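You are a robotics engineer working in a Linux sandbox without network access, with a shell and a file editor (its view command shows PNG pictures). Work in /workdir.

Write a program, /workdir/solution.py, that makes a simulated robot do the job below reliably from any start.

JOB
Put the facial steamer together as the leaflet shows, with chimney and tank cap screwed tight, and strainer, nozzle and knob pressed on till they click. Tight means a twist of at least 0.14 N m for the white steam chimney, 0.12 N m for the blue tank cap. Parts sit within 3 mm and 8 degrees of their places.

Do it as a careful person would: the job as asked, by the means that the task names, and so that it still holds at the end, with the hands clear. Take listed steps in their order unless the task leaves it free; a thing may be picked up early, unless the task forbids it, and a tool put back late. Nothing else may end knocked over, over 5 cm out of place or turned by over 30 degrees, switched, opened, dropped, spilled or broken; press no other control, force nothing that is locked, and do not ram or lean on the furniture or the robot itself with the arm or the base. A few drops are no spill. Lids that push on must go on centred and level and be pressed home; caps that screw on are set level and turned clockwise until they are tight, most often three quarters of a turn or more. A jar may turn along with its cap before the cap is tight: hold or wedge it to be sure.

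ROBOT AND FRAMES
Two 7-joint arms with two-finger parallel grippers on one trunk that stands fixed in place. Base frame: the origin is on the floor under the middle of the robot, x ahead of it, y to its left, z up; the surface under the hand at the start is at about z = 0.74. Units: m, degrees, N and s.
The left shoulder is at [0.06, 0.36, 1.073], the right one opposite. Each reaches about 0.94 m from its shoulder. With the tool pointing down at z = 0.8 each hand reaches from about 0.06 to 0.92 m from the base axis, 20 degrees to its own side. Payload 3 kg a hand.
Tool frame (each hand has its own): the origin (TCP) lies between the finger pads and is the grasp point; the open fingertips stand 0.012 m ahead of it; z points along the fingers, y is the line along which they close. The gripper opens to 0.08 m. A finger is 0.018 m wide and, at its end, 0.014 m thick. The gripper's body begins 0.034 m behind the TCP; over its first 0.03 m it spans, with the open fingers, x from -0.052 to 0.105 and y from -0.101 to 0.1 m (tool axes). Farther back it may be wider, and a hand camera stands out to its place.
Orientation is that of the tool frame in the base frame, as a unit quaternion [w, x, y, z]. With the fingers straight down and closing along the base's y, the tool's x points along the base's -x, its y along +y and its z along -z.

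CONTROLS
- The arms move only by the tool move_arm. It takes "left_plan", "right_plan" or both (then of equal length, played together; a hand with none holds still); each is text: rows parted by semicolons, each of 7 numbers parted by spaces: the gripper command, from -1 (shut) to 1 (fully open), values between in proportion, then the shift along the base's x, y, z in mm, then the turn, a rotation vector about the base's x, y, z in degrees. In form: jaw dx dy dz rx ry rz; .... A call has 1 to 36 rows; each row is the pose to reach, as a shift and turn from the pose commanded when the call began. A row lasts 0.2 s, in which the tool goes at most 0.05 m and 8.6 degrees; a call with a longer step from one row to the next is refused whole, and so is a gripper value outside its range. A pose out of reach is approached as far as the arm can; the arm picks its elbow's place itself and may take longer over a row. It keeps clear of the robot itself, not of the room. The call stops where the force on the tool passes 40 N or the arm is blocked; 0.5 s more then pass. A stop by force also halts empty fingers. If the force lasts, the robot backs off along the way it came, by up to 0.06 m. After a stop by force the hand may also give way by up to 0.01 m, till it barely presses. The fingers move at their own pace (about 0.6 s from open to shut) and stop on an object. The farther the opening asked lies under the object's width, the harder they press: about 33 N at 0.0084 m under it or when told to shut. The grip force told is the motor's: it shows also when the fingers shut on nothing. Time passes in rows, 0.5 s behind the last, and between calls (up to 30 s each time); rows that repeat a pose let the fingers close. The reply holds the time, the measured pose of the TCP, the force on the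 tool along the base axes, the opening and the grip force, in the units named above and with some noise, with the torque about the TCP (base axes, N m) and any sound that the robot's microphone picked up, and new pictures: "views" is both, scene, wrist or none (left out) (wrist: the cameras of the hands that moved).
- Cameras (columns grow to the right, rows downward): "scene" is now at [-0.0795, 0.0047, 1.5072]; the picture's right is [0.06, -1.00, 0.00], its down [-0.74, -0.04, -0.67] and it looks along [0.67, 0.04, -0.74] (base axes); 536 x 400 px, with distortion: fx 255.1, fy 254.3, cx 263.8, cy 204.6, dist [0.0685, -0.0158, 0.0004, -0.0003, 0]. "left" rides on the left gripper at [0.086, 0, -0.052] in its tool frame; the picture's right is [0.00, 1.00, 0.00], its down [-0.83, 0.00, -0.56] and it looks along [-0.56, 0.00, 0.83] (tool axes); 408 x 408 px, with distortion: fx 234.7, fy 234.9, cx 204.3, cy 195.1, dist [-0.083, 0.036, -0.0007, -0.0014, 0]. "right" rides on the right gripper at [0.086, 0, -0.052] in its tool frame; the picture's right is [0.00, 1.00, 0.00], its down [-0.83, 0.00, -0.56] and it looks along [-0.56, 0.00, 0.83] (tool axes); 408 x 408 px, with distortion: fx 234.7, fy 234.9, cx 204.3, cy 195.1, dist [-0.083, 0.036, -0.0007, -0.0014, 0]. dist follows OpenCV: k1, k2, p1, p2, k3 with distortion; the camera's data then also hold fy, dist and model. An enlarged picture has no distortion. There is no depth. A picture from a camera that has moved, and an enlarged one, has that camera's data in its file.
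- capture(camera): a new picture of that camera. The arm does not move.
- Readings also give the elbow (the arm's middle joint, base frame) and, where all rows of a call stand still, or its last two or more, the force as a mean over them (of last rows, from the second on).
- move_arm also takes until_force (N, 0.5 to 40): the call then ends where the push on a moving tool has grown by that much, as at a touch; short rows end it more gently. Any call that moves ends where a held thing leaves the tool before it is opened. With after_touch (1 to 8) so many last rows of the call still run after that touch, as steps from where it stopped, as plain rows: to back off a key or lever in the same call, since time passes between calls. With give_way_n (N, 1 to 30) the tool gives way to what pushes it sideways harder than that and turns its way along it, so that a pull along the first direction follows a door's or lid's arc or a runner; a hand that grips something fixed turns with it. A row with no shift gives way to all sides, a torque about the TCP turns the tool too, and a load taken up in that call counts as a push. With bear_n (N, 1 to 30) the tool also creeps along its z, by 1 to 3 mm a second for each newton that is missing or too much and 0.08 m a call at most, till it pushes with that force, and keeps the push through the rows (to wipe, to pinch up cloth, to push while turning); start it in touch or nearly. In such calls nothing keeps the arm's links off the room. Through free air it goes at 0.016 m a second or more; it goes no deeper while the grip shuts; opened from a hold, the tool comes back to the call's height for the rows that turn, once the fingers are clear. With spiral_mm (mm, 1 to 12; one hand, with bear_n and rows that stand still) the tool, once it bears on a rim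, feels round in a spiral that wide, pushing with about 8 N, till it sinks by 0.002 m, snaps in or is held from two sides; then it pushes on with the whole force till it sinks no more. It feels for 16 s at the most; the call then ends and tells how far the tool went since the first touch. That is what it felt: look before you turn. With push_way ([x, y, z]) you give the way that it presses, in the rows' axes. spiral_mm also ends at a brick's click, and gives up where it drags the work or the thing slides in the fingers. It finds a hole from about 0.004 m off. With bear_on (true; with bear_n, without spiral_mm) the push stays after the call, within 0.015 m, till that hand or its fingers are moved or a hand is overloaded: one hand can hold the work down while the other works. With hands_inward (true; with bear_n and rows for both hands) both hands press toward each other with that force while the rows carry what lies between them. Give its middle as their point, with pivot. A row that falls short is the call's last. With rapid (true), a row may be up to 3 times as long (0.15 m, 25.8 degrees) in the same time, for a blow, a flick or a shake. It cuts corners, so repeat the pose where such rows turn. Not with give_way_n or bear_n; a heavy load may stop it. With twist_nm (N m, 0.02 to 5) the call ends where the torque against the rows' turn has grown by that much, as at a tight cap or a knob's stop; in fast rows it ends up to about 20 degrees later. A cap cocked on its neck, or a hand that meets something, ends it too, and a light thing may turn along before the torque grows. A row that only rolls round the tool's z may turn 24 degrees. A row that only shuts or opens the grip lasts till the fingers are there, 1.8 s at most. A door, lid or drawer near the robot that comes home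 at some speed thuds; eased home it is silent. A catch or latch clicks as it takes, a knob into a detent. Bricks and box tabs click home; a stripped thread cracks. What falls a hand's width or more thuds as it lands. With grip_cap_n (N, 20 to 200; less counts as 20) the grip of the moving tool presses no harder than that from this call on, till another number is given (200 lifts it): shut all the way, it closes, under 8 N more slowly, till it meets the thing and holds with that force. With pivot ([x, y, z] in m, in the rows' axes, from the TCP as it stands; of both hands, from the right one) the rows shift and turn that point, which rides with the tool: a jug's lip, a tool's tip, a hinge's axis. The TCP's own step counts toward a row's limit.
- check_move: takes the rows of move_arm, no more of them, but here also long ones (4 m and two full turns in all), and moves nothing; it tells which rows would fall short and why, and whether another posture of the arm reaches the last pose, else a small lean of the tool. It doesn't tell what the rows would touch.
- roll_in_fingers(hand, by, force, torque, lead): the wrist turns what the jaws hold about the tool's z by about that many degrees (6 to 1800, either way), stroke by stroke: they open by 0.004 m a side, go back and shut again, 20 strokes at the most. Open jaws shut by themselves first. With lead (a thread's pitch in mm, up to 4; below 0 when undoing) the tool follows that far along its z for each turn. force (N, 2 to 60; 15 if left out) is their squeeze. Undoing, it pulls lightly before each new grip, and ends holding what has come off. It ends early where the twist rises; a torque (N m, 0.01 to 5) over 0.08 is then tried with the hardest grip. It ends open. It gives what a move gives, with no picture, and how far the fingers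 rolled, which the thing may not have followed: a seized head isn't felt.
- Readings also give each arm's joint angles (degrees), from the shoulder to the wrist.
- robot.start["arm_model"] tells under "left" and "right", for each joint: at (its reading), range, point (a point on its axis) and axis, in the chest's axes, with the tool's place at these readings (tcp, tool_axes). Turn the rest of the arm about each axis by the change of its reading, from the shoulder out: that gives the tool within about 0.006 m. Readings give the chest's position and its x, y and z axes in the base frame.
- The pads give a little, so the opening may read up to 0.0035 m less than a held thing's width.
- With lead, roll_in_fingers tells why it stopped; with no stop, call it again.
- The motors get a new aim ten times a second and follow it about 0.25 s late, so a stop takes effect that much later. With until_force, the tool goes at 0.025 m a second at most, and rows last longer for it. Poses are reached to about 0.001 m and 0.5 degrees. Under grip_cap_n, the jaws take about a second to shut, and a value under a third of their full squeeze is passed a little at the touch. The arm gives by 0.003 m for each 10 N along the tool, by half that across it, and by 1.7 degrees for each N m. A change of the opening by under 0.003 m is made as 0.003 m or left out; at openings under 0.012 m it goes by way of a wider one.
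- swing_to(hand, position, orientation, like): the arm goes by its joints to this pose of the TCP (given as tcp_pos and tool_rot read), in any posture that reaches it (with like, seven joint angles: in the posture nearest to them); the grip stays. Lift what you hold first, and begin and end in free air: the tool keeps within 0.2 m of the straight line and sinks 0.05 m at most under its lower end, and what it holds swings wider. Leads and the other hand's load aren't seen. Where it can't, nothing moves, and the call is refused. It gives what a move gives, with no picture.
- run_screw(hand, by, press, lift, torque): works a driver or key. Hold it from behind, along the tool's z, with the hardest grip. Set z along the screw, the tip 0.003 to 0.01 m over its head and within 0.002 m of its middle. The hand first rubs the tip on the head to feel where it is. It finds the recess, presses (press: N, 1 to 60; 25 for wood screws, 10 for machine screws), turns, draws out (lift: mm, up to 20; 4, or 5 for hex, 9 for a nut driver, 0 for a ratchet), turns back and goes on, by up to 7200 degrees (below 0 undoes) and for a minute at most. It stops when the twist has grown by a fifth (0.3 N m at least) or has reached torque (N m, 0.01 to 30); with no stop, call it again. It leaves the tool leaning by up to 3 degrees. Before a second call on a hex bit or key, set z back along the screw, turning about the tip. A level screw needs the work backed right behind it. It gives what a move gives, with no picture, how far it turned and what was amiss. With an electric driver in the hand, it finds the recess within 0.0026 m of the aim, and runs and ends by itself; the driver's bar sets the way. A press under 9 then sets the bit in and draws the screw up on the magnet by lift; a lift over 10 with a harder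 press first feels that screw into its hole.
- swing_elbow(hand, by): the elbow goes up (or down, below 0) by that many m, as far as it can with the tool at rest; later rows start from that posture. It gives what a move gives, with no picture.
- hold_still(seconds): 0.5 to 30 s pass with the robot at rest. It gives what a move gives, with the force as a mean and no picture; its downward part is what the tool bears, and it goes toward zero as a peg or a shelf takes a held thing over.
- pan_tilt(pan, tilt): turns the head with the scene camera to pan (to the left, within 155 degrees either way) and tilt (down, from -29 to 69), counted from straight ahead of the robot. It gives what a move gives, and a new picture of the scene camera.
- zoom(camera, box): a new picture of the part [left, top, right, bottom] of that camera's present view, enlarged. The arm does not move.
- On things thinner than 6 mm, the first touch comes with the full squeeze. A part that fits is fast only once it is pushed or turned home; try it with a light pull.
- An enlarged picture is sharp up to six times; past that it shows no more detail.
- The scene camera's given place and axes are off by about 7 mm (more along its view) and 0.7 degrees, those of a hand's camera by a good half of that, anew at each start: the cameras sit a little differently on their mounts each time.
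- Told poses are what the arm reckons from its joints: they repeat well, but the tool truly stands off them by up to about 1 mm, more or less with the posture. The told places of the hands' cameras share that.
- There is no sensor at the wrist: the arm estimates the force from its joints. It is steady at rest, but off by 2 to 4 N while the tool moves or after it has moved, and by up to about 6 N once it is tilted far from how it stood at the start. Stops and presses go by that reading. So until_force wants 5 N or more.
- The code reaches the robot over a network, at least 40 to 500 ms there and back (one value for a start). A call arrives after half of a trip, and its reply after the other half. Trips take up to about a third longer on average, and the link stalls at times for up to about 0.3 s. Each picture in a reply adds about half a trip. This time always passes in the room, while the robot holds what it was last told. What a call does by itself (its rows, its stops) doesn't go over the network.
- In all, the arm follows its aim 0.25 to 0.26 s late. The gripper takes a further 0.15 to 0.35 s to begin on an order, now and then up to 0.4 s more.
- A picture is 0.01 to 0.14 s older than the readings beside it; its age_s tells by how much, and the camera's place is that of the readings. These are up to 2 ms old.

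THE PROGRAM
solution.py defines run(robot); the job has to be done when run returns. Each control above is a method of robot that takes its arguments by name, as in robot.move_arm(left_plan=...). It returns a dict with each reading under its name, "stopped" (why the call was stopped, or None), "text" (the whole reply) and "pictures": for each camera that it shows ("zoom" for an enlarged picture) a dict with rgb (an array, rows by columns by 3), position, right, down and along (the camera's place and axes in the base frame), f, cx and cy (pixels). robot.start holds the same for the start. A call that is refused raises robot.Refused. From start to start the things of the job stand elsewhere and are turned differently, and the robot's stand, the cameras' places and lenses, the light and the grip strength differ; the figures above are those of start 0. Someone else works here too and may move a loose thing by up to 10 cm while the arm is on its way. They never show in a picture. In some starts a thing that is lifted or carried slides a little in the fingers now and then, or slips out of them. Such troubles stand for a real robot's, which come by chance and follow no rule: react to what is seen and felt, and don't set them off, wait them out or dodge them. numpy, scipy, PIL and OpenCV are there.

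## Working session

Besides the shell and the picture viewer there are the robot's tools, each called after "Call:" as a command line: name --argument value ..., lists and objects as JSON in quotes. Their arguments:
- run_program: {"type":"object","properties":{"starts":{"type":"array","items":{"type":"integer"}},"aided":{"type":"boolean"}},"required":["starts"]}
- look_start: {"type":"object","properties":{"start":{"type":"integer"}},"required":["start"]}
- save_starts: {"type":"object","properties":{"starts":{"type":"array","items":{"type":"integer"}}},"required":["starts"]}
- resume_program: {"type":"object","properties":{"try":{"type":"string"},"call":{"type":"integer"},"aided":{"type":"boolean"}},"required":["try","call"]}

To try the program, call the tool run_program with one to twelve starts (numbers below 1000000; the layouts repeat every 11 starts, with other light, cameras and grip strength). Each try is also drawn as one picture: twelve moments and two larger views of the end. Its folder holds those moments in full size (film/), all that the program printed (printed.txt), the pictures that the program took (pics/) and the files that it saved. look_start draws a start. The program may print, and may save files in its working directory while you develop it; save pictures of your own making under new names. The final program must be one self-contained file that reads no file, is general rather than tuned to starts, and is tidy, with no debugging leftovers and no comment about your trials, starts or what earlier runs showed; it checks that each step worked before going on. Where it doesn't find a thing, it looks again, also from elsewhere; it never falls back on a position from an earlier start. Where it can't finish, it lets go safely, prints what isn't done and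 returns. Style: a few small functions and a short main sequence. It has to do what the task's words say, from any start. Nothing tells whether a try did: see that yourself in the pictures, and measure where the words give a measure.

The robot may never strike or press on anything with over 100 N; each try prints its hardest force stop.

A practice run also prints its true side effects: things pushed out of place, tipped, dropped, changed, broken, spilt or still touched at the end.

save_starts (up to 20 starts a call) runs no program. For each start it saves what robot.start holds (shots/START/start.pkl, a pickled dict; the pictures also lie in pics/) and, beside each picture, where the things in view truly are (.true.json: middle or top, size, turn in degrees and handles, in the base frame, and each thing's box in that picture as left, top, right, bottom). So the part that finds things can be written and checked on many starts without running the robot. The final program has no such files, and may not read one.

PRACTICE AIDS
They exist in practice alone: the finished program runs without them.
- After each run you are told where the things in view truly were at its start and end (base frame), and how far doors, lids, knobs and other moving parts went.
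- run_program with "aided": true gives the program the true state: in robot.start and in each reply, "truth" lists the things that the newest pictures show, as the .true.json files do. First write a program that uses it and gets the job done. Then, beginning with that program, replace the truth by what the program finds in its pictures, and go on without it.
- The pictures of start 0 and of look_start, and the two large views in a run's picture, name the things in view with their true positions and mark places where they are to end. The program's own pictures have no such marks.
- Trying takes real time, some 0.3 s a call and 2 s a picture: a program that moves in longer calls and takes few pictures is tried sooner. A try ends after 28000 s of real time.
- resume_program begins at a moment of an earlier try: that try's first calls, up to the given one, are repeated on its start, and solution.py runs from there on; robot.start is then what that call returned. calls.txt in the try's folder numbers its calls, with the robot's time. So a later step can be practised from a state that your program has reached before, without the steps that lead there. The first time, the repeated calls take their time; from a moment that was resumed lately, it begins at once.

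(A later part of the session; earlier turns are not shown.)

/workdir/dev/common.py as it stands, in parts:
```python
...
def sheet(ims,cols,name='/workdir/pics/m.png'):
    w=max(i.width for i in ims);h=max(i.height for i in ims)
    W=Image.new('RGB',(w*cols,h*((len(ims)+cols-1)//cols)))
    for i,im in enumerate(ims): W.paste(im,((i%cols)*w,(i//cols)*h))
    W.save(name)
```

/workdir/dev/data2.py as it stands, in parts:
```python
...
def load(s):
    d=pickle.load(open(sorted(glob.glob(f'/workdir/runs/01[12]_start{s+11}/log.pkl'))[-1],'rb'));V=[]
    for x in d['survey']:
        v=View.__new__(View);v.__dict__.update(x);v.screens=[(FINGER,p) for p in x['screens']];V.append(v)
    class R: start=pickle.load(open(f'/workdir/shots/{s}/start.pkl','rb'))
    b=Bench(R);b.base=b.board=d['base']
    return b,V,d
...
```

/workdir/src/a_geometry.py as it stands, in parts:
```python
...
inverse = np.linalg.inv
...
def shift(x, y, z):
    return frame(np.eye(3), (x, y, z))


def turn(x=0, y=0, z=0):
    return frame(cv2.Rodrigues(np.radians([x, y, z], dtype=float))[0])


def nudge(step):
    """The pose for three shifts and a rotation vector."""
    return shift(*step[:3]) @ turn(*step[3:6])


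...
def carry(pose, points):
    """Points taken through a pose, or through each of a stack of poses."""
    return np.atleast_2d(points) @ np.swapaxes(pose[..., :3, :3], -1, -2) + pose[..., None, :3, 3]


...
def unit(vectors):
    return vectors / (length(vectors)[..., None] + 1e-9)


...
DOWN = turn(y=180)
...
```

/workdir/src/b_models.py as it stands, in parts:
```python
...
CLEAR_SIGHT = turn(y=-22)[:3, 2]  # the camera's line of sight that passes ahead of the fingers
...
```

```bash
cd /workdir && cat src/c_vision.py src/d_search.py src/e_arm.py
```

```text
# ---------------------------------------------------------------- fitting outlines to pictures

CAMERA_DROP = 1.5  # heights seen agree with heights felt when the cameras are taken to hang this much lower
SURE, LIKELY = .6, .42  # shares of a thing's edges that are found in pictures


class View:
    """A picture, with the pose of its camera and the things that may hide others in it."""

    def __init__(self, picture, mount_error=np.eye(4), screens=(), white=0):
        self.rgb, self.focal = picture["rgb"], picture["f"]
        self.centre = np.array([picture["cx"], picture["cy"]])
        axes = np.c_[picture["right"], picture["down"], picture["along"]]
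        self.told = frame(axes, np.array(picture["position"]) * 1000 - (0, 0, CAMERA_DROP))
        self.camera, self.screens, self.white = self.told @ mount_error, list(screens), white

    def shrunk(self, factor):
        small = copy(self)
        small.rgb = cv2.resize(self.rgb, None, fx=factor, fy=factor, interpolation=cv2.INTER_AREA)
        small.focal, small.centre = self.focal * factor, (self.centre + .5) * factor - .5
        return small

    def smooth(self):
        return cv2.GaussianBlur(self.rgb.astype(np.float32), (0, 0), .8)

    def pixels(self, points, pose=np.eye(4)):
        """Where points of a thing at that pose show in the picture."""
        seen = carry(inverse(self.camera) @ pose, points)
        return seen[..., :2] / np.maximum(seen[..., 2:], 1) * self.focal + self.centre

    def shows(self, pixels, border=3):
        return ((pixels > border) & (pixels < np.array(self.rgb.shape[1::-1]) - 1 - border)).all(-1)

    def scale(self, place):
        """Pixels to a millimetre at that place."""
        return self.focal / max((place - self.camera[:3, 3]) @ self.camera[:3, 2], 1)

    def edges(self, solid, pose, others=()):
        """The solid's edge points that this picture shows, with their normals in it and weights."""
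        eye = self.camera[:3, 3]
        spacing = max(6 / self.scale(carry(pose, solid.middle)[0]), solid.reach / 50)
        points, ways, weights = solid.edges(carry(inverse(pose), eye)[0], spacing,
                                            lambda points: self.shows(self.pixels(points, pose)))
        pixels, seen = self.pixels(points, pose), np.ones(len(points), bool)
        for other, place in [*self.screens, *others]:
            back = inverse(place)
            seen[seen] = ~other.hides(carry(back @ pose, points[seen]), carry(back, eye)[0], .3)
        along = unit(self.pixels(points + .1 * ways, pose) - pixels)
        return points[seen], along[seen, ::-1] * (1, -1), weights[seen]


def steps_across(image, pixels, normals, reach):
    """Offsets and strengths (0 to 1) of the colour steps along each point's normal."""
    offsets = np.arange(-reach - 2, reach + 3)
    line = pixels[:, None] + offsets[:, None] * normals[:, None]
    spots = [(line + side * normals[:, None, ::-1] * (1, -1)).astype(np.float32) for side in (-2, 0, 2)]
    colour = sum(cv2.remap(image, spot, None, cv2.INTER_LINEAR, borderMode=cv2.BORDER_REPLICATE) for spot in spots) / 3
    step = length(colour[:, 2:] - colour[:, :-2])
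    before, here, after = step[:, :-2], step[:, 1:-1], step[:, 2:]
    peak = (here >= before) & (here > after)
    exact = offsets[2:-2] + peak * .5 * (before - after) / np.minimum(before - 2 * here + after, -1e-6)
    faint = 3 + .03 * colour[:, 2:-2].mean(-1)
    return exact, peak * here ** 2 / (here ** 2 + faint ** 2)


def fit(solid, views, pose_in, spread, blurs, others=()):
    """The parameters, about zero within their spread, that lay the solid's edges on the pictures'.

    pose_in(parameters, view) is the solid's pose; each blur is the slack (mm) of one round.
    Also returns the share of its edges that was found in the last round.
    """
    values, prior, share = np.zeros(len(spread)), np.diag(1 / np.square(spread, dtype=float)), 0
    images = [view.smooth() for view in views]
    for blur in blurs:
        sights = []
        for view, image in zip(views, images):
            pose = pose_in(values, view)
            points, normals, weights = view.edges(solid, pose, others)
            if len(points) > 5:
                pixels = view.pixels(points, pose)
                slack = max(blur * view.scale(carry(pose, solid.middle)[0]), .8)
                probes = np.array([pose_in(values + .01 * probe, view) for probe in np.eye(len(values))])
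                slopes = ((view.pixels(points, probes) - pixels) * normals).sum(-1).T / .01
                sights.append((slopes, weights, slack, *steps_across(image, pixels, normals, int(3 * slack))))
        step = np.zeros(len(values))
        for _ in range(4):
            matrix, pull, found, total = prior.copy(), -prior @ values, 0, 1e-9
            for slopes, weights, slack, offsets, strengths in sights:
                belief = strengths * np.exp(-.5 * ((offsets - (slopes @ step)[:, None]) / slack) ** 2)
                trust = weights / (belief.sum(1) + .25) / slack ** 2
                matrix += slopes.T @ (slopes * (trust * belief.sum(1))[:, None])
                pull += slopes.T @ (trust * (belief * offsets).sum(1))
                found, total = found + weights @ belief.max(1), total + weights.sum()
            step, share = np.linalg.solve(matrix, pull), found / total
        values += step
    return values, share


def settle(solid, starts, views, spread, blurs, others=(), about=None):
    """The pose near one of the starts that fits the pictures, and the share of edges found.

    The spread is that of shifts and turns in the frame `about`, by default level and in the solid's middle.
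    """
    best = starts[0], 0
    for start in starts:
        pivot = shift(*carry(start, solid.middle)[0]) if about is None else about
        rest = inverse(pivot) @ start
        values, share = fit(solid, views, lambda step, _: pivot @ nudge(step) @ rest, spread, blurs, others)
        if share > best[1]:
            best = pivot @ nudge(values) @ rest, share
        if share > SURE:
            break
    return best


# ---------------------------------------------------------------- searching pictures

def sample(image, pixels, *layer):
    """The picture's values at these pixels, or at its rim for those beyond."""
    u, v = (np.clip(pixels[..., i] + .5, 0, image.shape[1 - i] - 1).astype(int) for i in (0, 1))
    return image[(v, u, *layer)]


def edge_maps(view):
    """For eight directions, how near each pixel is to an edge that runs that way."""
    image = view.smooth()
    across, down = (cv2.Sobel(image, cv2.CV_32F, *order, scale=.25) for order in ((1, 0), (0, 1)))
    xx, yy, xy = (across * across).sum(-1), (down * down).sum(-1), (across * down).sum(-1)
    strength, way = (xx + yy) / (xx + yy + (6 + .06 * image.mean(-1)) ** 2), np.arctan2(-2 * xy, yy - xx)
    maps = [cv2.GaussianBlur(cv2.dilate(strength * np.maximum(np.cos(way - step * np.pi / 4), 0) ** 2, np.ones((3, 3))),
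                             (0, 0), 1.5) for step in range(8)]
    return np.stack(maps, -1)


def tints(rgb):
    """Logarithms of red / green, blue / green and brightness."""
    red, green, blue = np.moveaxis(np.log(rgb + np.float32(6)), -1, 0)
    return np.stack([red - green, blue - green, (red + green + blue) / 3], -1)


def colour_map(view, colour, others):
    """How much each pixel has that colour, from 0 to 1; those that show other things count little."""
    free = np.ones(view.rgb.shape[:2], np.float32)
    for solid, pose in [*view.screens, *others]:
        pixels = view.pixels(solid.skin(solid.reach / 4), pose)
        cv2.fillConvexPoly(free, cv2.convexHull(pixels.clip(-5e3, 5e3).astype(np.int32)), .15)
    off, hue = tints(view.rgb) - np.float32(view.white + np.array(colour)), np.float32(colour[:2])
    paler = off[..., :2] @ hue / (hue @ hue + .1)
    error = (length(off[..., :2] - paler[..., None] * hue) / .09) ** 2 + (paler / .25) ** 2 + (off[..., 2] / .45) ** 2
    return free / (1 + error / 2)


def promise_map(edges, colours):
    """How much the surroundings of each pixel have the colour, and edges that run every way."""
    busy = cv2.blur(edges[..., :4] + edges[..., 4:], (45, 45))
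    return np.sqrt(np.maximum(np.sort(busy, -1)[..., :2].mean(-1), 0)) * cv2.blur(colours, (35, 35))


def rough_scores(view, edges, colours, solid, poses):
    """How well a picture's edges and its colours match the solid at each pose."""
    eye = unit(carry(inverse(poses), view.camera[:3, 3])[:, 0] - solid.middle)
    polar, azimuth = np.degrees(np.arccos(eye[:, 2])), bearing(eye.T)
    if solid.round:
        poses, azimuth = poses @ SPINS[azimuth.astype(int)], 0 * azimuth
    keys, scores = (polar / 12).round() * 100 + (azimuth / 15).round() % 24, np.zeros((len(poses), 2))
    for key in np.unique(keys):
        group = poses[keys == key]
        points, ways, faces = solid.sketch(key // 100 * 12, key % 100 * 15)
        pixels = view.pixels(points, group)
        way = (bearing((view.pixels(points + ways, group) - pixels).T).T / 22.5).round().astype(int)
        along, athwart = (sample(edges, pixels, (way + step) % 8).mean(1) for step in (0, 4))
        scores[keys == key] = np.c_[along - .7 * athwart, sample(colours, view.pixels(faces, group)).mean(1)]
    return scores


def best_views(views, solid, place, count):
    """Those of the pictures that show all round a place, the most central first."""
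    def margin(view):
        pixel = view.pixels(place[None])[0]
        return min(*pixel, *(view.rgb.shape[1::-1] - pixel)) - .4 * solid.reach * view.scale(place)
    return [view for view in sorted(views, key=margin, reverse=True)[:count] if margin(view) > 0]


def search(solid, colour, views, ground, attitudes, others=(), breadth=500):
    """A few likely poses and their scores, for a solid that rests on the ground in one of the attitudes."""
    lattice, sights = ground.lattice(min(solid.reach / 6, 12)), []
    middles = lattice.reshape(-1, 3) + (0, 0, solid.middle[2] - solid.low[2])
    promise, count = np.zeros(len(middles)), np.full(len(middles), .2)
    for view in views:
        seen = view.shows(view.pixels(middles), 12)
        if seen.any():
            view = view.shrunk(min(26 / solid.reach / view.scale(np.median(middles[seen], 0)), 1))
            maps = edge_maps(view), colour_map(view, colour, others)
            promise[seen] += sample(promise_map(*maps), view.pixels(middles[seen])) ** .5
            count += seen
            sights.append((view, [layer.astype(np.float16) for layer in maps], seen))
    promise = (promise / count).reshape(lattice.shape[:2])
    chosen = np.argsort(-promise * (promise / (cv2.dilate(promise, np.ones((11, 11))) + 1e-9)) ** 4, None)[:breadth]
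    poses = np.stack([ground.rest(solid, attitude, middles[chosen]) for attitude in attitudes], 1)
    scores = np.zeros((*poses.shape[:2], 2))
    for view, maps, seen in sights:
        found = rough_scores(view, *maps, solid, poses[seen[chosen]].reshape(-1, 4, 4))
        scores[seen[chosen]] += found.reshape(-1, len(attitudes), 2)
    return distinct(solid, poses.reshape(-1, 4, 4), (scores / count[chosen, None, None]).prod(-1).ravel())


def distinct(solid, poses, scores):
    """The four best poses that differ in place or attitude, with their scores."""
    middles = carry(poses, solid.middle)[:, 0]
    for _ in range(4):
        best = scores.argmax()
        yield poses[best], max(scores[best], 0)
        near = length(middles - middles[best]) < solid.reach * .7
        scores[near] *= np.where(poses[near, :3, 2] @ poses[best, :3, 2] > .8, 0, .8)


# ---------------------------------------------------------------- the arms

class Setback(Exception):
    """A step didn't go as planned."""


class Chain:
    """An arm's joints: where they put the tool, and which angles reach a pose."""

    EASY = np.array([0, 20, 0, 100, 0, 60, -45])

    def __init__(self, model, chest):
        self.zero, limits = np.array(model["at"]), np.array(model["range"])
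        self.least, self.most = limits[:, 0] + (8, 8, 8, 32, 8, 8, 12), limits[:, 1] - (8, 8, 8, 8, 8, 8, 12)
        self.points = carry(chest, np.array(model["point"]) * 1000)
        self.axes = unit(np.array(model["axis"])) @ chest[:3, :3].T
        self.tool = chest @ frame(np.transpose(model["tool_axes"]), np.array(model["tcp"]) * 1000)

    def forward(self, joints):
        """For each row of angles: the tool's pose, and a point on and the direction of every joint's axis."""
        pose, points, axes = np.eye(4) + np.zeros((len(joints), 1, 1)), [], []
        for point, axis, angle in zip(self.points, self.axes, np.radians(joints - self.zero).T):
            points.append(pose[:, :3, :3] @ point + pose[:, :3, 3])
            axes.append(pose[:, :3, :3] @ axis)
            twist = frame(np.cross(np.eye(3), axis), np.cross(point, axis)) - np.diag([0, 0, 0, 1])
            pose = pose @ (np.eye(4) + np.sin(angle)[:, None, None] * twist
                           + (1 - np.cos(angle))[:, None, None] * (twist @ twist))
        return pose @ self.tool, np.stack(points, 1), np.stack(axes, 1)

    def solve(self, poses, joints, rounds=25):
        """Angles near the given ones that reach each pose, and whether they do."""
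        for left in range(rounds, -1, -1):
            tool, points, axes = self.forward(joints)
            twist = Rotation.from_matrix(poses[:, :3, :3] @ tool[:, :3, :3].swapaxes(1, 2)).as_rotvec()
            error = np.c_[(poses - tool)[:, :3, 3] / 300, twist]
            if not left:
                return joints, length(error) < .006
            slopes = np.concatenate([np.cross(axes, tool[:, None, :3, 3] - points) / 300, axes], 2)
            slopes *= np.where((joints <= self.least) | (joints >= self.most), .2 + .8 * (left % 2), 1)[..., None]
            ease = np.radians(self.EASY - joints) * (0, 0, .25, 0, .03, 0, 0) * (left > 5)
            error = error / np.maximum(length(error) / .7, 1)[:, None] - (ease[:, None] @ slopes)[:, 0]
            step = slopes @ np.linalg.solve(slopes.swapaxes(1, 2) @ slopes + .002 * np.eye(6), error[..., None])
            joints = np.clip(joints + np.degrees(step[..., 0] + ease), self.least, self.most)

    def postures(self, poses):
        """Easy angles for each pose, and whether they reach it."""
        heading = bearing((poses[:, :3, 3] - self.points[0]).T)
        joints = self.EASY + np.outer(-heading, np.eye(7)[0])
        across = self.forward(joints)[0][:, :3, :2].swapaxes(1, 2) @ poses[:, :3, :2]
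        joints[:, 6] -= bearing([across[:, 0, 0] + across[:, 1, 1], across[:, 1, 0] - across[:, 0, 1]])
        return self.solve(poses, np.clip(joints, self.least, self.most))


class Arm:
    """One arm with its gripper and its camera."""

    def __init__(self, robot, side):
        start = robot.start
        self.robot, self.side, self.lens = robot, side, start["pictures"][side]
        chest = frame(np.transpose(start["chest axes"]), np.array(start["chest position"]) * 1000)
        self.chain = Chain(start["arm_model"][side], chest)
        self.note(start)
        self.mount, self.mount_error, self.white = inverse(self.pose) @ View(self.lens).told, np.eye(4), 0
        self.home = shift(*self.chain.points[0] * (1, 1.3, 1) + (260, 0, 0)) @ DOWN
        self.opening, self.load, self.grasp = 80, None, None

    def note(self, reply):
        def read(name):
            return np.array(reply[f"{self.side}_{name}"])
        self.pose = frame(Rotation.from_quat(np.roll(read("tool_rot"), -1)).as_matrix(), read("tcp_pos") * 1000)
        self.joints, self.width = read("joint angles"), read("width") * 1000
        self.stopped, self.text = reply.get("stopped"), reply.get("text", "")

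    def control(self, name, **arguments):
        """Runs one of the robot's own routines with this hand."""
        self.note(getattr(self.robot, name)(hand=self.side, **arguments))

    def swing(self, pose, joints):
        turning = np.roll(Rotation.from_matrix(pose[:3, :3]).as_quat(), 1)
        self.control("swing_to", position=(pose[:3, 3] / 1000).tolist(), orientation=turning.tolist(), like=joints.tolist())

    def play(self, rows, **options):
        """Takes the tool through poses, one to a row. False if it was stopped."""
        origin = self.pose
        for batch in np.array_split(rows, (len(rows) + 35) // 36):
            turns = Rotation.from_matrix(batch[:, :3, :3] @ origin[:3, :3].T).as_rotvec(degrees=True)
            table = np.c_[np.full(len(batch), self.opening / 40 - 1), (batch - origin)[:, :3, 3], turns]
            plan = ";".join(" ".join(f"{value:.3f}" for value in row) for row in table)
            self.note(self.robot.move_arm(**{f"{self.side}_plan": plan}, **options))
            if self.load and self.width < self.grasp.width / 3:
                self.load = None
                raise Setback("it slipped out of the fingers")
            if self.stopped or apart(self.pose, batch[-1]) > 15:
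                break
            origin = batch[-1]
        return not self.stopped

    def move(self, *poses, pace=45, **options):
        """Takes the tool along straight lines through the poses, at a pace in mm a row."""
        lines = [between(here, there, pace, min(pace, 8.2)) for here, there in zip((self.pose, *poses), poses)]
        return self.play(sum(lines, []) + [poses[-1]], **options)

    def grip(self, opening):
        self.opening = min(opening, 80)
        self.play([self.pose])

    def shape(self):
        """Points all over the hand and what it holds, in the tool's frame."""
        load = [carry(inverse(self.grasp.pose), self.load.solid.skin(6))] if self.load else []
        return np.vstack([BODY, fingers(self.width), fingers(max(self.opening, self.width)), *load])

    def look(self, place, span):
        """An enlarged picture of that many mm round a place."""
        seen = carry(inverse(self.pose @ self.mount @ self.mount_error), place)[0]
        flat, size = np.clip(seen[:2] / max(seen[2], 1), -1, 1), len(self.lens["rgb"])
        bend = np.polyval([*self.lens["dist"][1::-1], 1], flat @ flat)
        half = np.clip(self.lens["f"] * span / max(seen[2], 1), size / 6, size) // 2
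        middle = np.clip(flat * bend * self.lens["f"] + (self.lens["cx"], self.lens["cy"]), half, size - half).round()
        reply = self.robot.zoom(camera=self.side, box=np.r_[middle - half, middle + half].astype(int).tolist())
        screens = [(FINGER, self.pose @ place) for place in finger_places(self.width)]
        return View(reply["pictures"]["zoom"], self.mount_error, screens, self.white)
```

```bash
cd /workdir && cat src/f_plan.py src/g_bench.py src/h_travel.py src/i_find.py; cd dev; for f in common.py data2.py exp3.py tp.py tp2.py lay.py t.py; do echo "## $f"; cat $f; done
```

```text
# ---------------------------------------------------------------- planning grasps

TIGHT, SAFE, ROOMY = 1, 5, 15  # margins for the fingers, for the rest of the hand and for travel
GAPS, GAP_COSTS = np.array([-2, 4, 8, 12]), np.array([3, 1, .3, 0])  # room for a finger to open; at the first it may brush
STAND_OFF = 70


class Relief:
    """The heights of the table and of things on it, to the millimetre."""

    CORNER, SIZE = (150, -800), (1000, 1650)

    def __init__(self, level, things):
        top = np.full(self.SIZE, level, np.float32)
        for solid, pose in things:
            points = carry(pose, solid.skin(1.5))
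            np.maximum.at(top, self.cells(points), points[:, 2].astype(np.float32))
        self.tops = {margin: cv2.dilate(top, np.ones((2 * margin + 1,) * 2)) for margin in (TIGHT, SAFE, ROOMY)}

    def cells(self, points):
        return tuple(np.clip(points[..., i] - self.CORNER[i], 0, self.SIZE[i] - 1).astype(int) for i in (0, 1))

    def height(self, points, margin=TIGHT):
        return self.tops[margin][self.cells(points)]

    def lift(self, poses, points, margin):
        """How far each pose must rise for the points that ride on it to keep the margin."""
        points = carry(poses.astype(np.float32), points.astype(np.float32))
        return (self.height(points, margin) - points[..., 2]).max(-1) + margin

    def wrist_lift(self, chain, joints):
        wrists = chain.forward(joints)[1][:, 5, None] + WRIST
        return (self.height(wrists, ROOMY) - wrists[..., 2]).max(-1)

    def lattice(self, spacing):
        """A grid of points on the relief."""
        x, y = (np.arange(corner, corner + size, spacing) for corner, size in zip(self.CORNER, self.SIZE))
        points = grid(x, y, [0]).reshape(len(x), len(y), 3)
        return points + self.height(points)[..., None] * (0, 0, 1)

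    def rest(self, solid, attitude, places):
        """The poses of a solid in that attitude, let down onto the relief with its middle over each place."""
        poses = np.tile(attitude @ shift(*-solid.middle), (len(places), 1, 1))
        poses[:, :3, 3] += places
        poses[:, 2, 3] += self.lift(poses, solid.skin(solid.reach / 3), TIGHT) - TIGHT
        return poses


@dataclass(eq=False)
class Grasp:
    """A pose of the tool in a part's frame; any spin of it about the part's axis holds as well."""
    pose: np.ndarray
    width: float
    cost: float = 0


@dataclass
class Stance:
    """A way for one arm to have a part in hand at some place."""
    arm: Arm
    grasp: Grasp
    tool: np.ndarray
    joints: np.ndarray
    gap: float
    cost: float

    @property
    def opening(self):
        return self.grasp.width + np.clip(2 * self.gap, 3.3, 16)


@lru_cache
def grasps_of(part):
    """The grasps, straight or leaning, on the way to which the hand doesn't meet the part."""
    def room(poses, points):
        return part.solid.distance(carry(poses, points)).min()

    def fits(grasp):
        way_in = np.array([grasp.pose @ shift(0, 0, -back) for back in range(0, STAND_OFF, 8)])
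        return (grasp.width < 68 and room(grasp.pose, fingers(grasp.width)) > -2.3
                and room(way_in, fingers(grasp.width + 8)) > 1 and room(way_in, BODY) > 4)
    across = [Grasp(shift(0, offset, height) @ DOWN @ turn(y=lean) @ shift(0, 0, -depth), width,
                    rank * .4 + (depth - 3) * .15 + abs(lean) / 60 + (lean != 0))
              for rank, (height, width, offset) in enumerate(part.holds)
              for depth, lean in grid((3, 7), range(-108, 109, 12))]
    end_to_end = [Grasp(shift(*part.solid.middle) @ turn(x=side) @ shift(0, 0, -depth), part.solid.high[2], 3)
                  for side, depth in grid((-90, 90), (0, 6))]
    return [grasp for grasp in across + end_to_end if fits(grasp)]


def free_tools(relief, grasp, tools, fall):
    """Those of the tool's poses at which the hand has room, raised by up to the fall; their gaps and costs."""
    rises = relief.lift(tools, BODY, SAFE)
    keep = (rises <= fall) & (tilt_of(tools) > 100)
    tools, rises = tools[keep], np.maximum(rises[keep], 0)
    rises = np.maximum.accumulate([np.maximum(relief.lift(tools, fingers(grasp.width + 2 * gap), TIGHT), rises)
                                   for gap in GAPS])
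    costs = np.where(rises <= fall, rises / 3 + GAP_COSTS[:, None], np.inf)
    best = costs.argmin(0), np.arange(len(tools))
    tools[:, 2, 3] += rises[best]
    costs, gaps = costs[best] + np.clip(relief.lift(tools, BODY, ROOMY) / 8, 0, 1.5), GAPS[best[0]]
    for back in (15, 35, STAND_OFF) if grasp.cost >= 1 else ():
        away = tools @ shift(0, 0, -back)
        costs[np.maximum(relief.lift(away, BODY, SAFE), relief.lift(away, fingers(grasp.width + 8), TIGHT)) > 0] = np.inf
    keep = np.isfinite(costs)
    return tools[keep], gaps[keep], costs[keep] + ((180 - tilt_of(tools[keep])) / 50) ** 2


def strain(arm, relief, tools):
    """Joint angles for each pose of the tool, and a cost for being awkward, far off or out of reach."""
    joints, reached = arm.chain.postures(tools)
    room = np.minimum(joints - arm.chain.least, arm.chain.most - joints)
    costs = (np.maximum(1 - room / 25, 0) ** 2).sum(1) * 2 + abs(joints - arm.joints).max(1) / 150
    return joints, np.where(reached & (relief.wrist_lift(arm.chain, joints) <= 0), costs, np.inf)


def stances(arms, relief, part, pose, grasps, fall=0, least_gap=0):
    """For each arm and grasp, the cheapest stance with the part at that pose, or up to the fall above it."""
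    level = turn(z=bearing(pose[2 if tilt_of(pose) > 3 else 0]))
    spun = pose @ level @ SPINS[::15] if part.solid.round else pose @ SPINS[::90]
    options = [(grasp, *option) for grasp in grasps for option in zip(*free_tools(relief, grasp, spun @ grasp.pose, fall))
               if option[1] >= least_gap]
    found = {}
    for arm in arms if options else ():
        all_joints, strains = strain(arm, relief, np.array([option[1] for option in options]))
        for (grasp, tool, gap, cost), joints, extra in zip(options, all_joints, strains):
            if cost + extra < (found[arm, grasp].cost if (arm, grasp) in found else np.inf):
                found[arm, grasp] = Stance(arm, grasp, tool, joints, gap, cost + extra)
    return found


def free_spots(relief, board, radius):
    """A few level places with room round them, where both arms reach."""
    places = relief.lattice(5)
    heights, on_board = places[..., 2], carry(inverse(board), places)
    uneven = cv2.morphologyEx(heights, cv2.MORPH_GRADIENT, np.ones((3, 3))) > 1
    level, room = (5 * cv2.distanceTransform(np.uint8(~taken), cv2.DIST_L2, 5)
                   for taken in (uneven, on_board[..., 2] > BOARD.high[2] + 3))
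    merit = np.minimum(room - radius, 110) - length(places[..., :2] - (500, 0)) / 5
    merit[(level < radius + 10) | (on_board[..., 0] < -270) | (abs(on_board[..., 1]) > 420)] = -np.inf
    for _ in range(4):
        best = places[np.unravel_index(merit.argmax(), merit.shape)]
        yield best
        merit[length(places - best) < 90] = -np.inf


def destinations(bench, part, relief):
    """Where a part may be put next, with the cost of the detour: its seat, else a spot from which it gets there."""
    seat = shift(0, 0, part.proud) @ bench.seat(part)
    if part is bench.due():
        yield 0, seat, True
    seats = stances(bench.arms, relief, part, seat, grasps_of(part), part.guide)
    spots = list(free_spots(relief, bench.board, part.solid.high[0]))
    for spot in spots:
        standing = shift(*spot)
        if stances(bench.arms, relief, part, standing, {grasp for _, grasp in seats}, 0, 4).keys() & seats.keys():
            yield 6, standing, False
    for spot in spots[:2] if part.lying else ():
        for heading in (90, 270, 0, 180):
            yield 14, relief.rest(part.solid, turn(z=heading) @ turn(y=part.lying), spot[None])[0], False


def best_route(bench, part, picks):
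    """The cheapest of the picks, the put that goes with it, and whether that is at the part's seat."""
    relief, best, least = bench.relief(part), None, np.inf
    arms, grasps = ({key[i] for key in picks} for i in (0, 1))
    for detour, pose, seated in destinations(bench, part, relief) if picks else ():
        puts = stances(arms, relief, part, pose, grasps, part.guide if seated else 0)
        for key in picks.keys() & puts.keys():
            cost = detour + picks[key].cost + key[1].cost + puts[key].cost
            if cost < least:
                best, least = (picks[key], puts[key], seated), cost
        if least < detour + 9:
            break
    return best


def picks_of(bench, part, relief):
    return stances(bench.arms, relief, part, part.pose, grasps_of(part), least_gap=4)


# ---------------------------------------------------------------- keeping track of things

class Bench:
    """The robot's arms and what is known of the things on the table."""

    def __init__(self, robot):
        self.robot, self.arms = robot, [Arm(robot, side) for side in ("left", "right")]
        self.parts, self.assembly, self.base, self.board = make_parts(), BASE, None, None

    def due(self):
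        """The first part that isn't done."""
        return next((part for part in self.parts if part.state != "done"), None)

    def seat(self, part):
        return self.base @ shift(*part.seat)

    def assembled(self, parts):
        return Solid(*BASE.pieces, *(piece.moved(part.seat) for part in parts for piece in part.solid.pieces))

    def finish(self, part):
        part.state, part.pose = "done", None
        self.assembly = self.assembled([part for part in self.parts if part.state == "done"])

    def things(self, *but):
        """The solids that stand on the board and the table, with their poses."""
        fixed = [(self.assembly, self.base), (BLOCK, self.board)] + [(LEAFLET, self.board @ side) for side in LEAFLET_PLACES]
        return fixed + [(part.solid, part.pose) for part in self.parts if part.pose is not None and part not in but]

    def relief(self, *but, extra=()):
        if self.board is None:
            return Relief(TABLE_HEIGHT + 280, [])
        return Relief(self.board[2, 3] + TABLE_LEVEL, [(BOARD, self.board), *self.things(*but), *extra])

    def ground(self):
        """The relief of what loose parts may rest on."""
        return Relief(self.board[2, 3] + TABLE_LEVEL, [(BOARD, self.board), *self.things()[:2]])


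# ---------------------------------------------------------------- moving about

def travel(bench, arm, goal, near=None):
    """Takes the tool to a pose by an even turn of every joint, lifted clear of everything on the way."""
    for other in bench.arms:
        if other is not arm and apart(other.pose, other.home) > 30 and goal is not arm.home:
            travel(bench, other, other.home)
    joints = (arm.chain.postures(goal[None]) if near is None else arm.chain.solve(goal[None], near[None]))[0][0]
    line = np.linspace(arm.joints, joints, 2 * int(max(apart(arm.pose, goal) / 42, abs(joints - arm.joints).max() / 8)) + 3)
    poses, relief = arm.chain.forward(line)[0], bench.relief(arm.load)
    poses[0], poses[-1] = arm.pose, goal
    lifts = np.maximum(relief.lift(poses, arm.shape(), ROOMY), relief.wrist_lift(arm.chain, line))
    needed = maximum_filter1d(poses[:, 2, 3] + lifts, 5)
    poses[:, 2, 3] = np.maximum(poses[:, 2, 3], np.minimum(np.maximum.accumulate(needed), np.maximum.accumulate(needed[::-1])[::-1]))
    if not arm.move(*poses[::2], goal):
        raise Setback(f"the {arm.side} arm was stopped on its way")
    if apart(arm.pose, goal) > 5:
        high = poses[:, 2, 3].max() + 80
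        arm.move(shift(0, 0, high - arm.pose[2, 3]) @ arm.pose)
        arm.swing(shift(0, 0, high - goal[2, 3]) @ goal, joints)
        if not arm.move(goal) or apart(arm.pose, goal) > 5:
            raise Setback(f"the {arm.side} arm doesn't get there")


def observe(bench, place, distance, heading=0, tilt=0, arms=None):
    """A picture of a place from about that far, heading and tilt, taken by the arm that gets there best."""
    relief, tries = bench.relief(), grid((0, -30, 30, -60, 60), (0, 15, 30))
    tools = np.array([turn(z=heading + aside) @ turn(y=-tilt - steeper) @ DOWN for aside, steeper in tries])
    options = []
    for arm in arms or bench.arms:
        tools[:, :3, 3] = place - tools[:, :3, :3] @ (arm.mount[:3, 3] + distance * CLEAR_SIGHT)
        tools[:, 2, 3] += np.maximum(relief.lift(tools, arm.shape(), ROOMY), 0)
        joints, costs = strain(arm, relief, tools)
        costs += abs(tries).sum(1) / 30 + abs(place[1] - arm.home[1, 3]) / 200
        options.append((costs.min(), arm, tools[costs.argmin()].copy(), joints[costs.argmin()]))
    cost, arm, tool, joints = min(options, key=lambda option: option[0])
    if np.isinf(cost):
        return []
    travel(bench, arm, tool, joints)
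    return [arm.look(place, 1.2 * distance)]


# ---------------------------------------------------------------- finding things

def find_base(bench):
    """Looks for the base with the head's camera, turning the head if need be."""
    table = Relief(TABLE_HEIGHT, [])
    for pan in (0, 25, -25):
        bench.robot.pan_tilt(pan=pan, tilt=47)
        view = View(bench.robot.zoom(camera="scene", box=[108, 80, 428, 320])["pictures"]["zoom"])
        view.white = np.percentile(tints(view.rgb).reshape(-1, 3), (50, 50, 85), 0).diagonal()
        fits = [settle(BASE, [pose], [view], (15, 15, 10, .5, .5, 5), (10, 7, 5, 3, 2))
                for pose, _ in search(BASE, (0, 0, 0), [view], table, SPINS[range(-60, 61, 8)], breadth=4000)]
        pose, share = max(fits, key=lambda found: found[1])
        if share > LIKELY:
            return shift(*pose[:2, 3], TABLE_HEIGHT - TABLE_LEVEL) @ turn(z=bearing(pose[:, 0]))
    raise Setback("the steamer's base is not in sight")


def calibrate(bench, arm):
    """Finds how the hand's camera sits on its mount, and where the base is, from pictures all round it."""
    side, views = np.sign(arm.home[1, 3]), []
    for heading, tilt, distance in (0, 0, 270), (0, 26, 300), (60 * side, 10, 290), (-70 * side, 28, 290), (-140 * side, 0, 240):
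        views += observe(bench, bench.base[:3, 3], distance, heading, tilt, [arm])
    start = settle(BASE, [bench.base], views[:1], (25, 25, 3, .1, .1, 4), (14, 10, 7, 5, 3, 2))[0]

    def base_in(values, view):
        return view.told @ inverse(view.told @ nudge(values[4:])) @ start @ shift(*values[:3]) @ turn(z=values[3])
    values, share = fit(BASE, views, base_in, (5, 5, 5, 2, 5, 5, 5, .5, .5, .5), (6, 4, 3, 2, 1.5, 1, .7, .5, .5))
    if share < LIKELY:
        raise Setback("the steamer's base is not where the head saw it")
    bench.base = bench.board = start @ shift(*values[:3]) @ turn(z=values[3])
    top = grid((-10, 55), (-10, 0, 10, 95), [0])
    arm.white = np.median([tints(sample(view.rgb, view.pixels(top, bench.base))) for view in views], (0, 1))
    arm.mount_error = nudge(values[4:])


def survey(bench, heading=0):
    """Pictures of the board and the table round it."""
    places = [(x * way, y, TABLE_LEVEL) for y, way in zip(range(-440, 441, 220), (1, -1, 1, -1, 1)) for x in (-190, 0, 190)]
    return sum((observe(bench, place, 380, heading) for place in carry(bench.board, places)), [])
## common.py
import os
os.environ['OPENBLAS_NUM_THREADS']='1'
import pickle,sys,time,glob
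from PIL import Image,ImageDraw
for _f in sorted(glob.glob('/workdir/src/[a-z]_*.py')): exec(compile(open(_f).read(),_f,'exec'))
from shapes0 import FULL,SHORT
np.set_printoptions(suppress=True,linewidth=200,precision=2)
def overlay(view,items,size=408,others=()):
    k=size/view.rgb.shape[0]
    im=Image.fromarray(view.rgb).resize((int(view.rgb.shape[1]*k),size),Image.BICUBIC);d=ImageDraw.Draw(im)
    for solid,pose in items:
        P,n,w=view.edges(solid,pose,others)
        for (u,v),a in zip((view.pixels(P,pose)+.5)*k-.5,w): d.rectangle((round(u),round(v),round(u)+(size>500),round(v)+(size>500)),fill=(255,0,0) if a>.5 else (0,255,255))
    return im
def sheet(ims,cols,name='/workdir/pics/m.png'):
    w=max(i.width for i in ims);h=max(i.height for i in ims)
    W=Image.new('RGB',(w*cols,h*((len(ims)+cols-1)//cols)))
    for i,im in enumerate(ims): W.paste(im,((i%cols)*w,(i//cols)*h))
    W.save(name)
## data2.py
from common import *
poses=pickle.load(open('/workdir/dev/poses.pkl','rb'))
def load(s):
    d=pickle.load(open(sorted(glob.glob(f'/workdir/runs/01[12]_start{s+11}/log.pkl'))[-1],'rb'));V=[]
    for x in d['survey']:
        v=View.__new__(View);v.__dict__.update(x);v.screens=[(FINGER,p) for p in x['screens']];V.append(v)
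    class R: start=pickle.load(open(f'/workdir/shots/{s}/start.pkl','rb'))
    b=Bench(R);b.base=b.board=d['base']
    return b,V,d
import json
def pics_of(run):
    out=[]
    for f in sorted(glob.glob(f'/workdir/runs/{run}/pics/*_zoom.json')):
        j=json.load(open(f));j['rgb']=np.array(Image.open(f[:-4]+'png').convert('RGB'));out.append(j)
    return out
## exp3.py

import sys,pickle,time
def run(robot):
    sys.stdout=open('out.txt','w');np.set_printoptions(suppress=True,precision=2)
    bench=Bench(robot);out={}
    zoom=robot.zoom;pics=[]
    class Spy:
        def __getattr__(s,n):
            if n!='zoom': return getattr(robot,n)
            def f(**k): r=zoom(**k);pics.append(r['pictures']['zoom']);return r
            return f
    bench.robot=Spy()
    for arm in bench.arms: travel(bench,arm,arm.home)
    bench.base=bench.board=find_base(bench);print('scene base',bench.base[:3,3],bearing(bench.base[:,0]),len(pics),time.process_time(),flush=True)
    out['scene']=pics
    for arm in bench.arms:
        calibrate(bench,arm);print(arm.side,bench.base[:3,3],bearing(bench.base[:,0]),arm.mount_error[:3,3],arm.white,time.process_time(),flush=True)
    V=survey(bench);print(len(V),time.process_time(),flush=True)
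    def plain(v): return {k:x for k,x in v.__dict__.items() if k!='screens'}|{'screens':[p for _,p in v.screens]}
    out.update(base=bench.base,survey=[plain(v) for v in V],mount={a.side:a.mount_error for a in bench.arms})
    pickle.dump(out,open('log.pkl','wb'))
    for arm in bench.arms: travel(bench,arm,arm.home)
## tp.py
from common import *
poses=pickle.load(open('poses.pkl','rb'));cal=pickle.load(open('cal.pkl','rb'))
class R: pass
def bench_of(s):
    r=R();r.start=pickle.load(open(f'/workdir/shots/{s}/start.pkl','rb'))
    b=Bench(r);b.base=b.board=cal[s]['baseleft']@shift(0,0,0)
    for a in b.arms: a.joints=a.chain.postures(a.home[None])[0][0]
    g=b.ground()
    for p in b.parts:
        p.pose=poses[s][p.name]
        if s==6 and 'basket' in p.name: p.pose=g.rest(p.solid,np.eye(4),p.middle[None])[0]
    return b
def lean(g): return np.degrees(np.arctan2(-g.pose[0,2],-g.pose[2,2]))
def desc(st): return 't%d g%d c%.1f'%(round(180-tilt_of(st.tool)),st.gap,st.cost)
if __name__=='__main__':
  for s in map(int,sys.argv[1:]):
    b=bench_of(s);t0=time.time();row=[]
    if s==0: print({SHORT[p.name]:len(grasps_of(p)) for p in b.parts})
    for p in b.parts:
        txt=''
        for k in range(3):
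            picks=picks_of(b,p,b.relief(p));r=best_route(b,p,picks)
            if not r: txt+=' NONE(%d)'%len(picks);break
            a,c,seated=r;fall=(c.tool@inverse(c.grasp.pose))[2,3]-b.seat(p)[2,3]-p.proud
            txt+=' %s l%d/%d %s>%s%s'%(a.arm.side[0],round(lean(a.grasp)),a.grasp.pose[2,3],desc(a),desc(c),' f%.0f'%fall if seated else ' spot%s'%c.tool[:2,3].round())
            if seated: break
            p.pose=c.tool@inverse(c.grasp.pose)
        if s==0 or k or not r or a.cost+c.cost>4.5: row.append('   '+SHORT[p.name]+txt)
        b.finish(p)
    print(s,'%.0fs'%(time.time()-t0));print('\n'.join(row),flush=True)
## tp2.py
from tp import *
def why(b,p,pose):
    R=b.relief(p);spun=pose@turn(z=bearing(pose[2 if tilt_of(pose)>3 else 0]))@SPINS[::15] if p.solid.round else pose@SPINS[::90];rows=[]
    for g in grasps_of(p):
        T=spun@g.pose;T=T[tilt_of(T)>100]
        if not len(T): continue
        body=R.lift(T,BODY,SAFE);f0=R.lift(T,fingers(g.width),TIGHT);f4=R.lift(T,fingers(g.width+8),TIGHT)
        away=np.max([np.maximum(R.lift(T@shift(0,0,-k),BODY,SAFE),R.lift(T@shift(0,0,-k),fingers(g.width+8),TIGHT)) for k in(15,35,70)],0)
        for i in range(len(T)): rows.append((max(body[i],f0[i],f4[i]),body[i],f0[i],f4[i],away[i],lean(g),g.pose[2,3],180-tilt_of(T[i]),T[i]))
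    rows.sort(key=lambda r:r[0])
    for r in rows[:3]: print('    body %.1f f0 %.1f f4 %.1f away %.1f lean %d z %.0f tilt %.0f'%r[1:8],[(a.chain.postures(r[8][None])[1][0],np.isfinite(strain(a,R,r[8][None])[1][0])) for a in b.arms].__repr__().replace('np.',''))
    print('    free:',sum(r[0]<=0 for r in rows),'with way in',sum(max(r[0],r[4])<=0 for r in rows))
for a in sys.argv[1:]:
    s,n,*w=a.split(':');b=bench_of(int(s));p=[p for p in b.parts if SHORT[p.name]==n][0]
    if 'first' not in w:
        for q in b.parts[:b.parts.index(p)]: b.finish(q)
    print(a,p.pose[:3,3],'lowest %.1f'%carry(p.pose,p.solid.skin(2))[:,2].min(),'board %.1f'%(b.board[2,3]-45))
    why(b,p,b.seat(p) if 'seat' in w else p.pose)
## lay.py
from common import *
names=list(FULL)
print('   base    '+' '.join('%-13s'%n[:8] for n in names))
for s in range(11):
    st=pickle.load(open(f'../runs/006_start{s}/log.pkl','rb'))['start']
    T={t['name']:t for t in st['truth']}
    b=np.array(T['steamer base']['centre'])*1000
    row='%2d %3d,%-4d'%(s,b[0],b[1])
    for n in names:
        t=T.get(FULL[n])
        row+=' %-13s'%('?' if t is None else '%d,%d%s'%(t['centre'][0]*1000,t['centre'][1]*1000,'/%d'%t['tilt'] if t['tilt'] else ''))
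    print(row)
print(st['arm_model']['left'])
## t.py
from data2 import *
ims=[]
cal=pickle.load(open('cal.pkl','rb'))
for s,side in ((8,0),(5,1)):
    P=pics_of(f'012_start{s+11}');vs=[View(p) for p in P[1+5*side:6+5*side]]
    start=shift(*cal[s]['baseleft'][:2,3].round(),793)
    def base_in(values, view):
        return view.told @ inverse(view.told @ nudge(values[4:])) @ start @ shift(*values[:3]) @ turn(z=values[3])
    x,sh=fit(BASE,vs,base_in,(5,5,5,2,5,5,5,.5,.5,.5),(6,4,3,2,1.5,1,.7,.5,.5,.5,.5))
    print(s,side,x,sh);B=start@shift(*x[:3])@turn(z=x[3])
    for v,p in zip(vs,P[1+5*side:]):
        v.camera=v.told@nudge(x[4:])
        y,sh2=fit(BASE,[v],lambda y,v:B@nudge([*y[:3],0,0,y[3]]),[3,3,3,1],(2,1,.6,.4));print('   ',y,round(sh2,2),v.told[:3,3]-B[:3,3],v.told[:3,2],p.get('age_s'))
        ims.append(overlay(v,[(BASE,B)],380))
sheet(ims,5)
```

```bash
cd /workdir/dev && cat > t.py <<'EOF'
from data2 import *
b,V,d=load(5)
print(V[0].rgb.shape,V[0].focal,V[0].centre)
arm=b.arms[0];base=shift(660,30,793)
def tool_of(aim,dist,heading,tilt):
    T=turn(z=heading)@turn(y=-tilt)@DOWN
    T[:3,3]=base[:3,3]+aim-T[:3,:3]@(arm.mount[:3,3]+dist*CLEAR_SIGHT);return T
def cov(setv,verbose=False):
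    H=np.diag(1/np.array([20,20,1,3,3,3,3,.35,.35,.35])**2)
    for aim,dist,h,t in setv:
        C=tool_of(np.array([*aim,0]),dist,h,t)@arm.mount
        ray=unit(base[:3,3]-C[:3,3]);e1=unit(np.cross(ray,(0.1,1,0)));e2=np.cross(ray,e1);E=np.array([e1,e2,ray])
        def m(x):
            P=C@inverse(C@nudge(x[4:]))@base@shift(*x[:3])@turn(z=x[3])
            return np.r_[E@(P[:3,3]-base[:3,3])/(.5,.5,.8),E@Rotation.from_matrix(P[:3,:3]).as_rotvec(degrees=True)/(.6,.6,.2)]
        J=np.array([m(.01*e)/.01 for e in np.eye(10)]).T;H+=J.T@J
        if verbose:
            s=carry(inverse(C),base[:3,3])[0];print('   cam',(C-base)[:3,3],'tcp z',tool_of(np.array([*aim,0]),dist,h,t)[2,3]-793,'px',s[:2]/s[2]*235+204)
    S=np.linalg.inv(H);out=[]
    for p in ((0,0,20),(0,0,70),(0,0,250),(-100,150,250)):
        q=carry(inverse(arm.mount),np.array(p,float))[0]
        J=np.array([(carry(nudge(.01*e),q)[0]-q)/.01 for e in np.eye(6)]).T
        out.append(np.sqrt(np.trace(J@S[4:,4:]@J.T)))
    return np.sqrt(np.diag(S)),np.array(out)
sets={'now':[((0,0),270,0,0),((0,0),300,0,26),((0,0),290,60,10),((0,0),290,-70,28),((0,0),240,-140,0)],
'a':[((0,0),300,0,0),((-90,0),200,0,0),((0,110),250,0,10),((0,-110),250,0,10),((0,0),220,-140,0)],
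'b':[((0,0),340,0,0),((-60,0),200,0,15),((0,110),250,0,0),((0,-110),250,0,0),((0,0),220,-140,0),((0,0),220,50,0)],
'c':[((0,-140),340,0,0),((0,140),340,0,0),((-40,0),190,0,15),((0,0),200,-130,0),((0,0),200,50,0)],
'd':[((0,-140),340,0,0),((0,140),340,0,0),((0,0),200,-130,0),((0,0),200,50,0)],
}
for k,s in sets.items(): print(k,*cov(s,k=='c'))
EOF
python3 t.py
```

```text
(408, 408, 3) 321.4 [199.1 280.7]
now [0.26 0.27 0.76 0.33 1.06 1.01 0.68 0.2  0.24 0.24] [1.22 1.08 0.92 1.43]
a [0.32 0.31 0.91 0.2  0.75 0.92 0.8  0.17 0.17 0.14] [1.19 1.11 1.09 1.29]
b [0.28 0.28 0.88 0.19 0.67 0.85 0.79 0.15 0.15 0.15] [1.14 1.07 1.05 1.23]
   cam [-127.37 -140.    315.24] tcp z 263.64251055270756 px [303.27 153.12]
   cam [-127.37  140.    315.24] tcp z 263.64251055270756 px [105.25 153.02]
   cam [-154.34    0.    151.74] tcp z 124.28682167383761 px [204.2  188.63]
   cam [ 48.16  57.39 185.44] tcp z 133.8367709133572 px [204.22 153.07]
   cam [-48.16 -57.39 185.44] tcp z 133.83677091335733 px [204.22 153.07]
c [0.31 0.3  0.89 0.17 0.56 0.85 0.79 0.14 0.12 0.13] [1.12 1.07 1.06 1.17]
d [0.32 0.32 0.95 0.18 0.62 0.86 0.87 0.15 0.13 0.13] [1.21 1.15 1.12 1.26]
```

```bash
cd /workdir/dev && cat > t.py <<'EOF'
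from data2 import *
b,V,d=load(5)
sheet([Image.fromarray(v.rgb).resize((306,306)) for v in V],5)
import json
for s in range(11):
    T=json.load(open(glob.glob(f'/workdir/shots/{s}/pics/*scene.true.json')[0]))
    T=T if isinstance(T,list) else T.get('things',T)
    for t in T:
        if 'leaf' in t['name'] or 'base' in t['name'] or 'board' in t['name']: print(s,{k:v for k,v in t.items() if k!='box'})
EOF
python3 t.py | cut -c1-200
```

```text
0 {'name': 'steamer base', 'centre': [0.637, 0.01, 0.776], 'size': [0.209, 0.14, 0.057], 'yaw': -90.0, 'tilt': 0, 'foot_top_z': [0.748, 0.805]}
0 {'name': 'steamer board', 'centre': [0.647, 0.01, 0.761], 'size': [0.78, 0.31, 0.042], 'yaw': -90.0, 'tilt': 0, 'foot_top_z': [0.74, 0.782]}
1 {'name': 'steamer base', 'centre': [0.637, 0.01, 0.776], 'size': [0.209, 0.14, 0.057], 'yaw': -90.0, 'tilt': 0, 'foot_top_z': [0.748, 0.805]}
1 {'name': 'steamer board', 'centre': [0.647, 0.01, 0.761], 'size': [0.78, 0.31, 0.042], 'yaw': -90.0, 'tilt': 0, 'foot_top_z': [0.74, 0.782]}
2 {'name': 'steamer base', 'centre': [0.637, 0.06, 0.776], 'size': [0.209, 0.14, 0.057], 'yaw': -90.0, 'tilt': 0, 'foot_top_z': [0.748, 0.805]}
2 {'name': 'steamer board', 'centre': [0.647, 0.06, 0.761], 'size': [0.78, 0.31, 0.042], 'yaw': -90.0, 'tilt': 0, 'foot_top_z': [0.74, 0.782]}
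3 {'name': 'steamer base', 'centre': [0.637, -0.04, 0.776], 'size': [0.209, 0.14, 0.057], 'yaw': -90.0, 'tilt': 0, 'foot_top_z': [0.748, 0.805]}
3 {'name': 'steamer board', 'centre': [0.647, -0.04, 0.761], 'size': [0.78, 0.31, 0.042], 'yaw': -90.0, 'tilt': 0, 'foot_top_z': [0.74, 0.782]}
4 {'name': 'steamer base', 'centre': [0.687, 0.01, 0.776], 'size': [0.209, 0.14, 0.057], 'yaw': -90.0, 'tilt': 0, 'foot_top_z': [0.748, 0.805]}
4 {'name': 'steamer board', 'centre': [0.697, 0.01, 0.761], 'size': [0.78, 0.31, 0.042], 'yaw': -90.0, 'tilt': 0, 'foot_top_z': [0.74, 0.782]}
5 {'name': 'steamer base', 'centre': [0.687, 0.16, 0.776], 'size': [0.209, 0.14, 0.057], 'yaw': -90.0, 'tilt': 0, 'foot_top_z': [0.748, 0.805]}
5 {'name': 'steamer board', 'centre': [0.697, 0.16, 0.761], 'size': [0.78, 0.31, 0.042], 'yaw': -90.0, 'tilt': 0, 'foot_top_z': [0.74, 0.782]}
6 {'name': 'steamer base', 'centre': [0.687, 0.01, 0.776], 'size': [0.209, 0.14, 0.057], 'yaw': -90.0, 'tilt': 0, 'foot_top_z': [0.748, 0.805]}
7 {'name': 'steamer base', 'centre': [0.637, -0.09, 0.776], 'size': [0.209, 0.14, 0.057], 'yaw': -90.0, 'tilt': 0, 'foot_top_z': [0.748, 0.805]}
7 {'name': 'steamer board', 'centre': [0.647, -0.09, 0.761], 'size': [0.78, 0.31, 0.042], 'yaw': -90.0, 'tilt': 0, 'foot_top_z': [0.74, 0.782]}
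8 {'name': 'steamer base', 'centre': [0.687, 0.11, 0.776], 'size': [0.209, 0.14, 0.057], 'yaw': -90.0, 'tilt': 0, 'foot_top_z': [0.748, 0.805]}
8 {'name': 'steamer board', 'centre': [0.697, 0.11, 0.761], 'size': [0.78, 0.31, 0.042], 'yaw': -90.0, 'tilt': 0, 'foot_top_z': [0.74, 0.782]}
9 {'name': 'steamer base', 'centre': [0.687, 0.16, 0.776], 'size': [0.209, 0.14, 0.057], 'yaw': -90.0, 'tilt': 0, 'foot_top_z': [0.748, 0.805]}
9 {'name': 'steamer board', 'centre': [0.697, 0.16, 0.761], 'size': [0.78, 0.31, 0.042], 'yaw': -90.0, 'tilt': 0, 'foot_top_z': [0.74, 0.782]}
10 {'name': 'steamer base', 'centre': [0.637, 0.01, 0.776], 'size': [0.209, 0.14, 0.057], 'yaw': -90.0, 'tilt': 0, 'foot_top_z': [0.748, 0.805]}
10 {'name': 'steamer board', 'centre': [0.647, 0.01, 0.761], 'size': [0.78, 0.31, 0.042], 'yaw': -90.0, 'tilt': 0, 'foot_top_z': [0.74, 0.782]}
```

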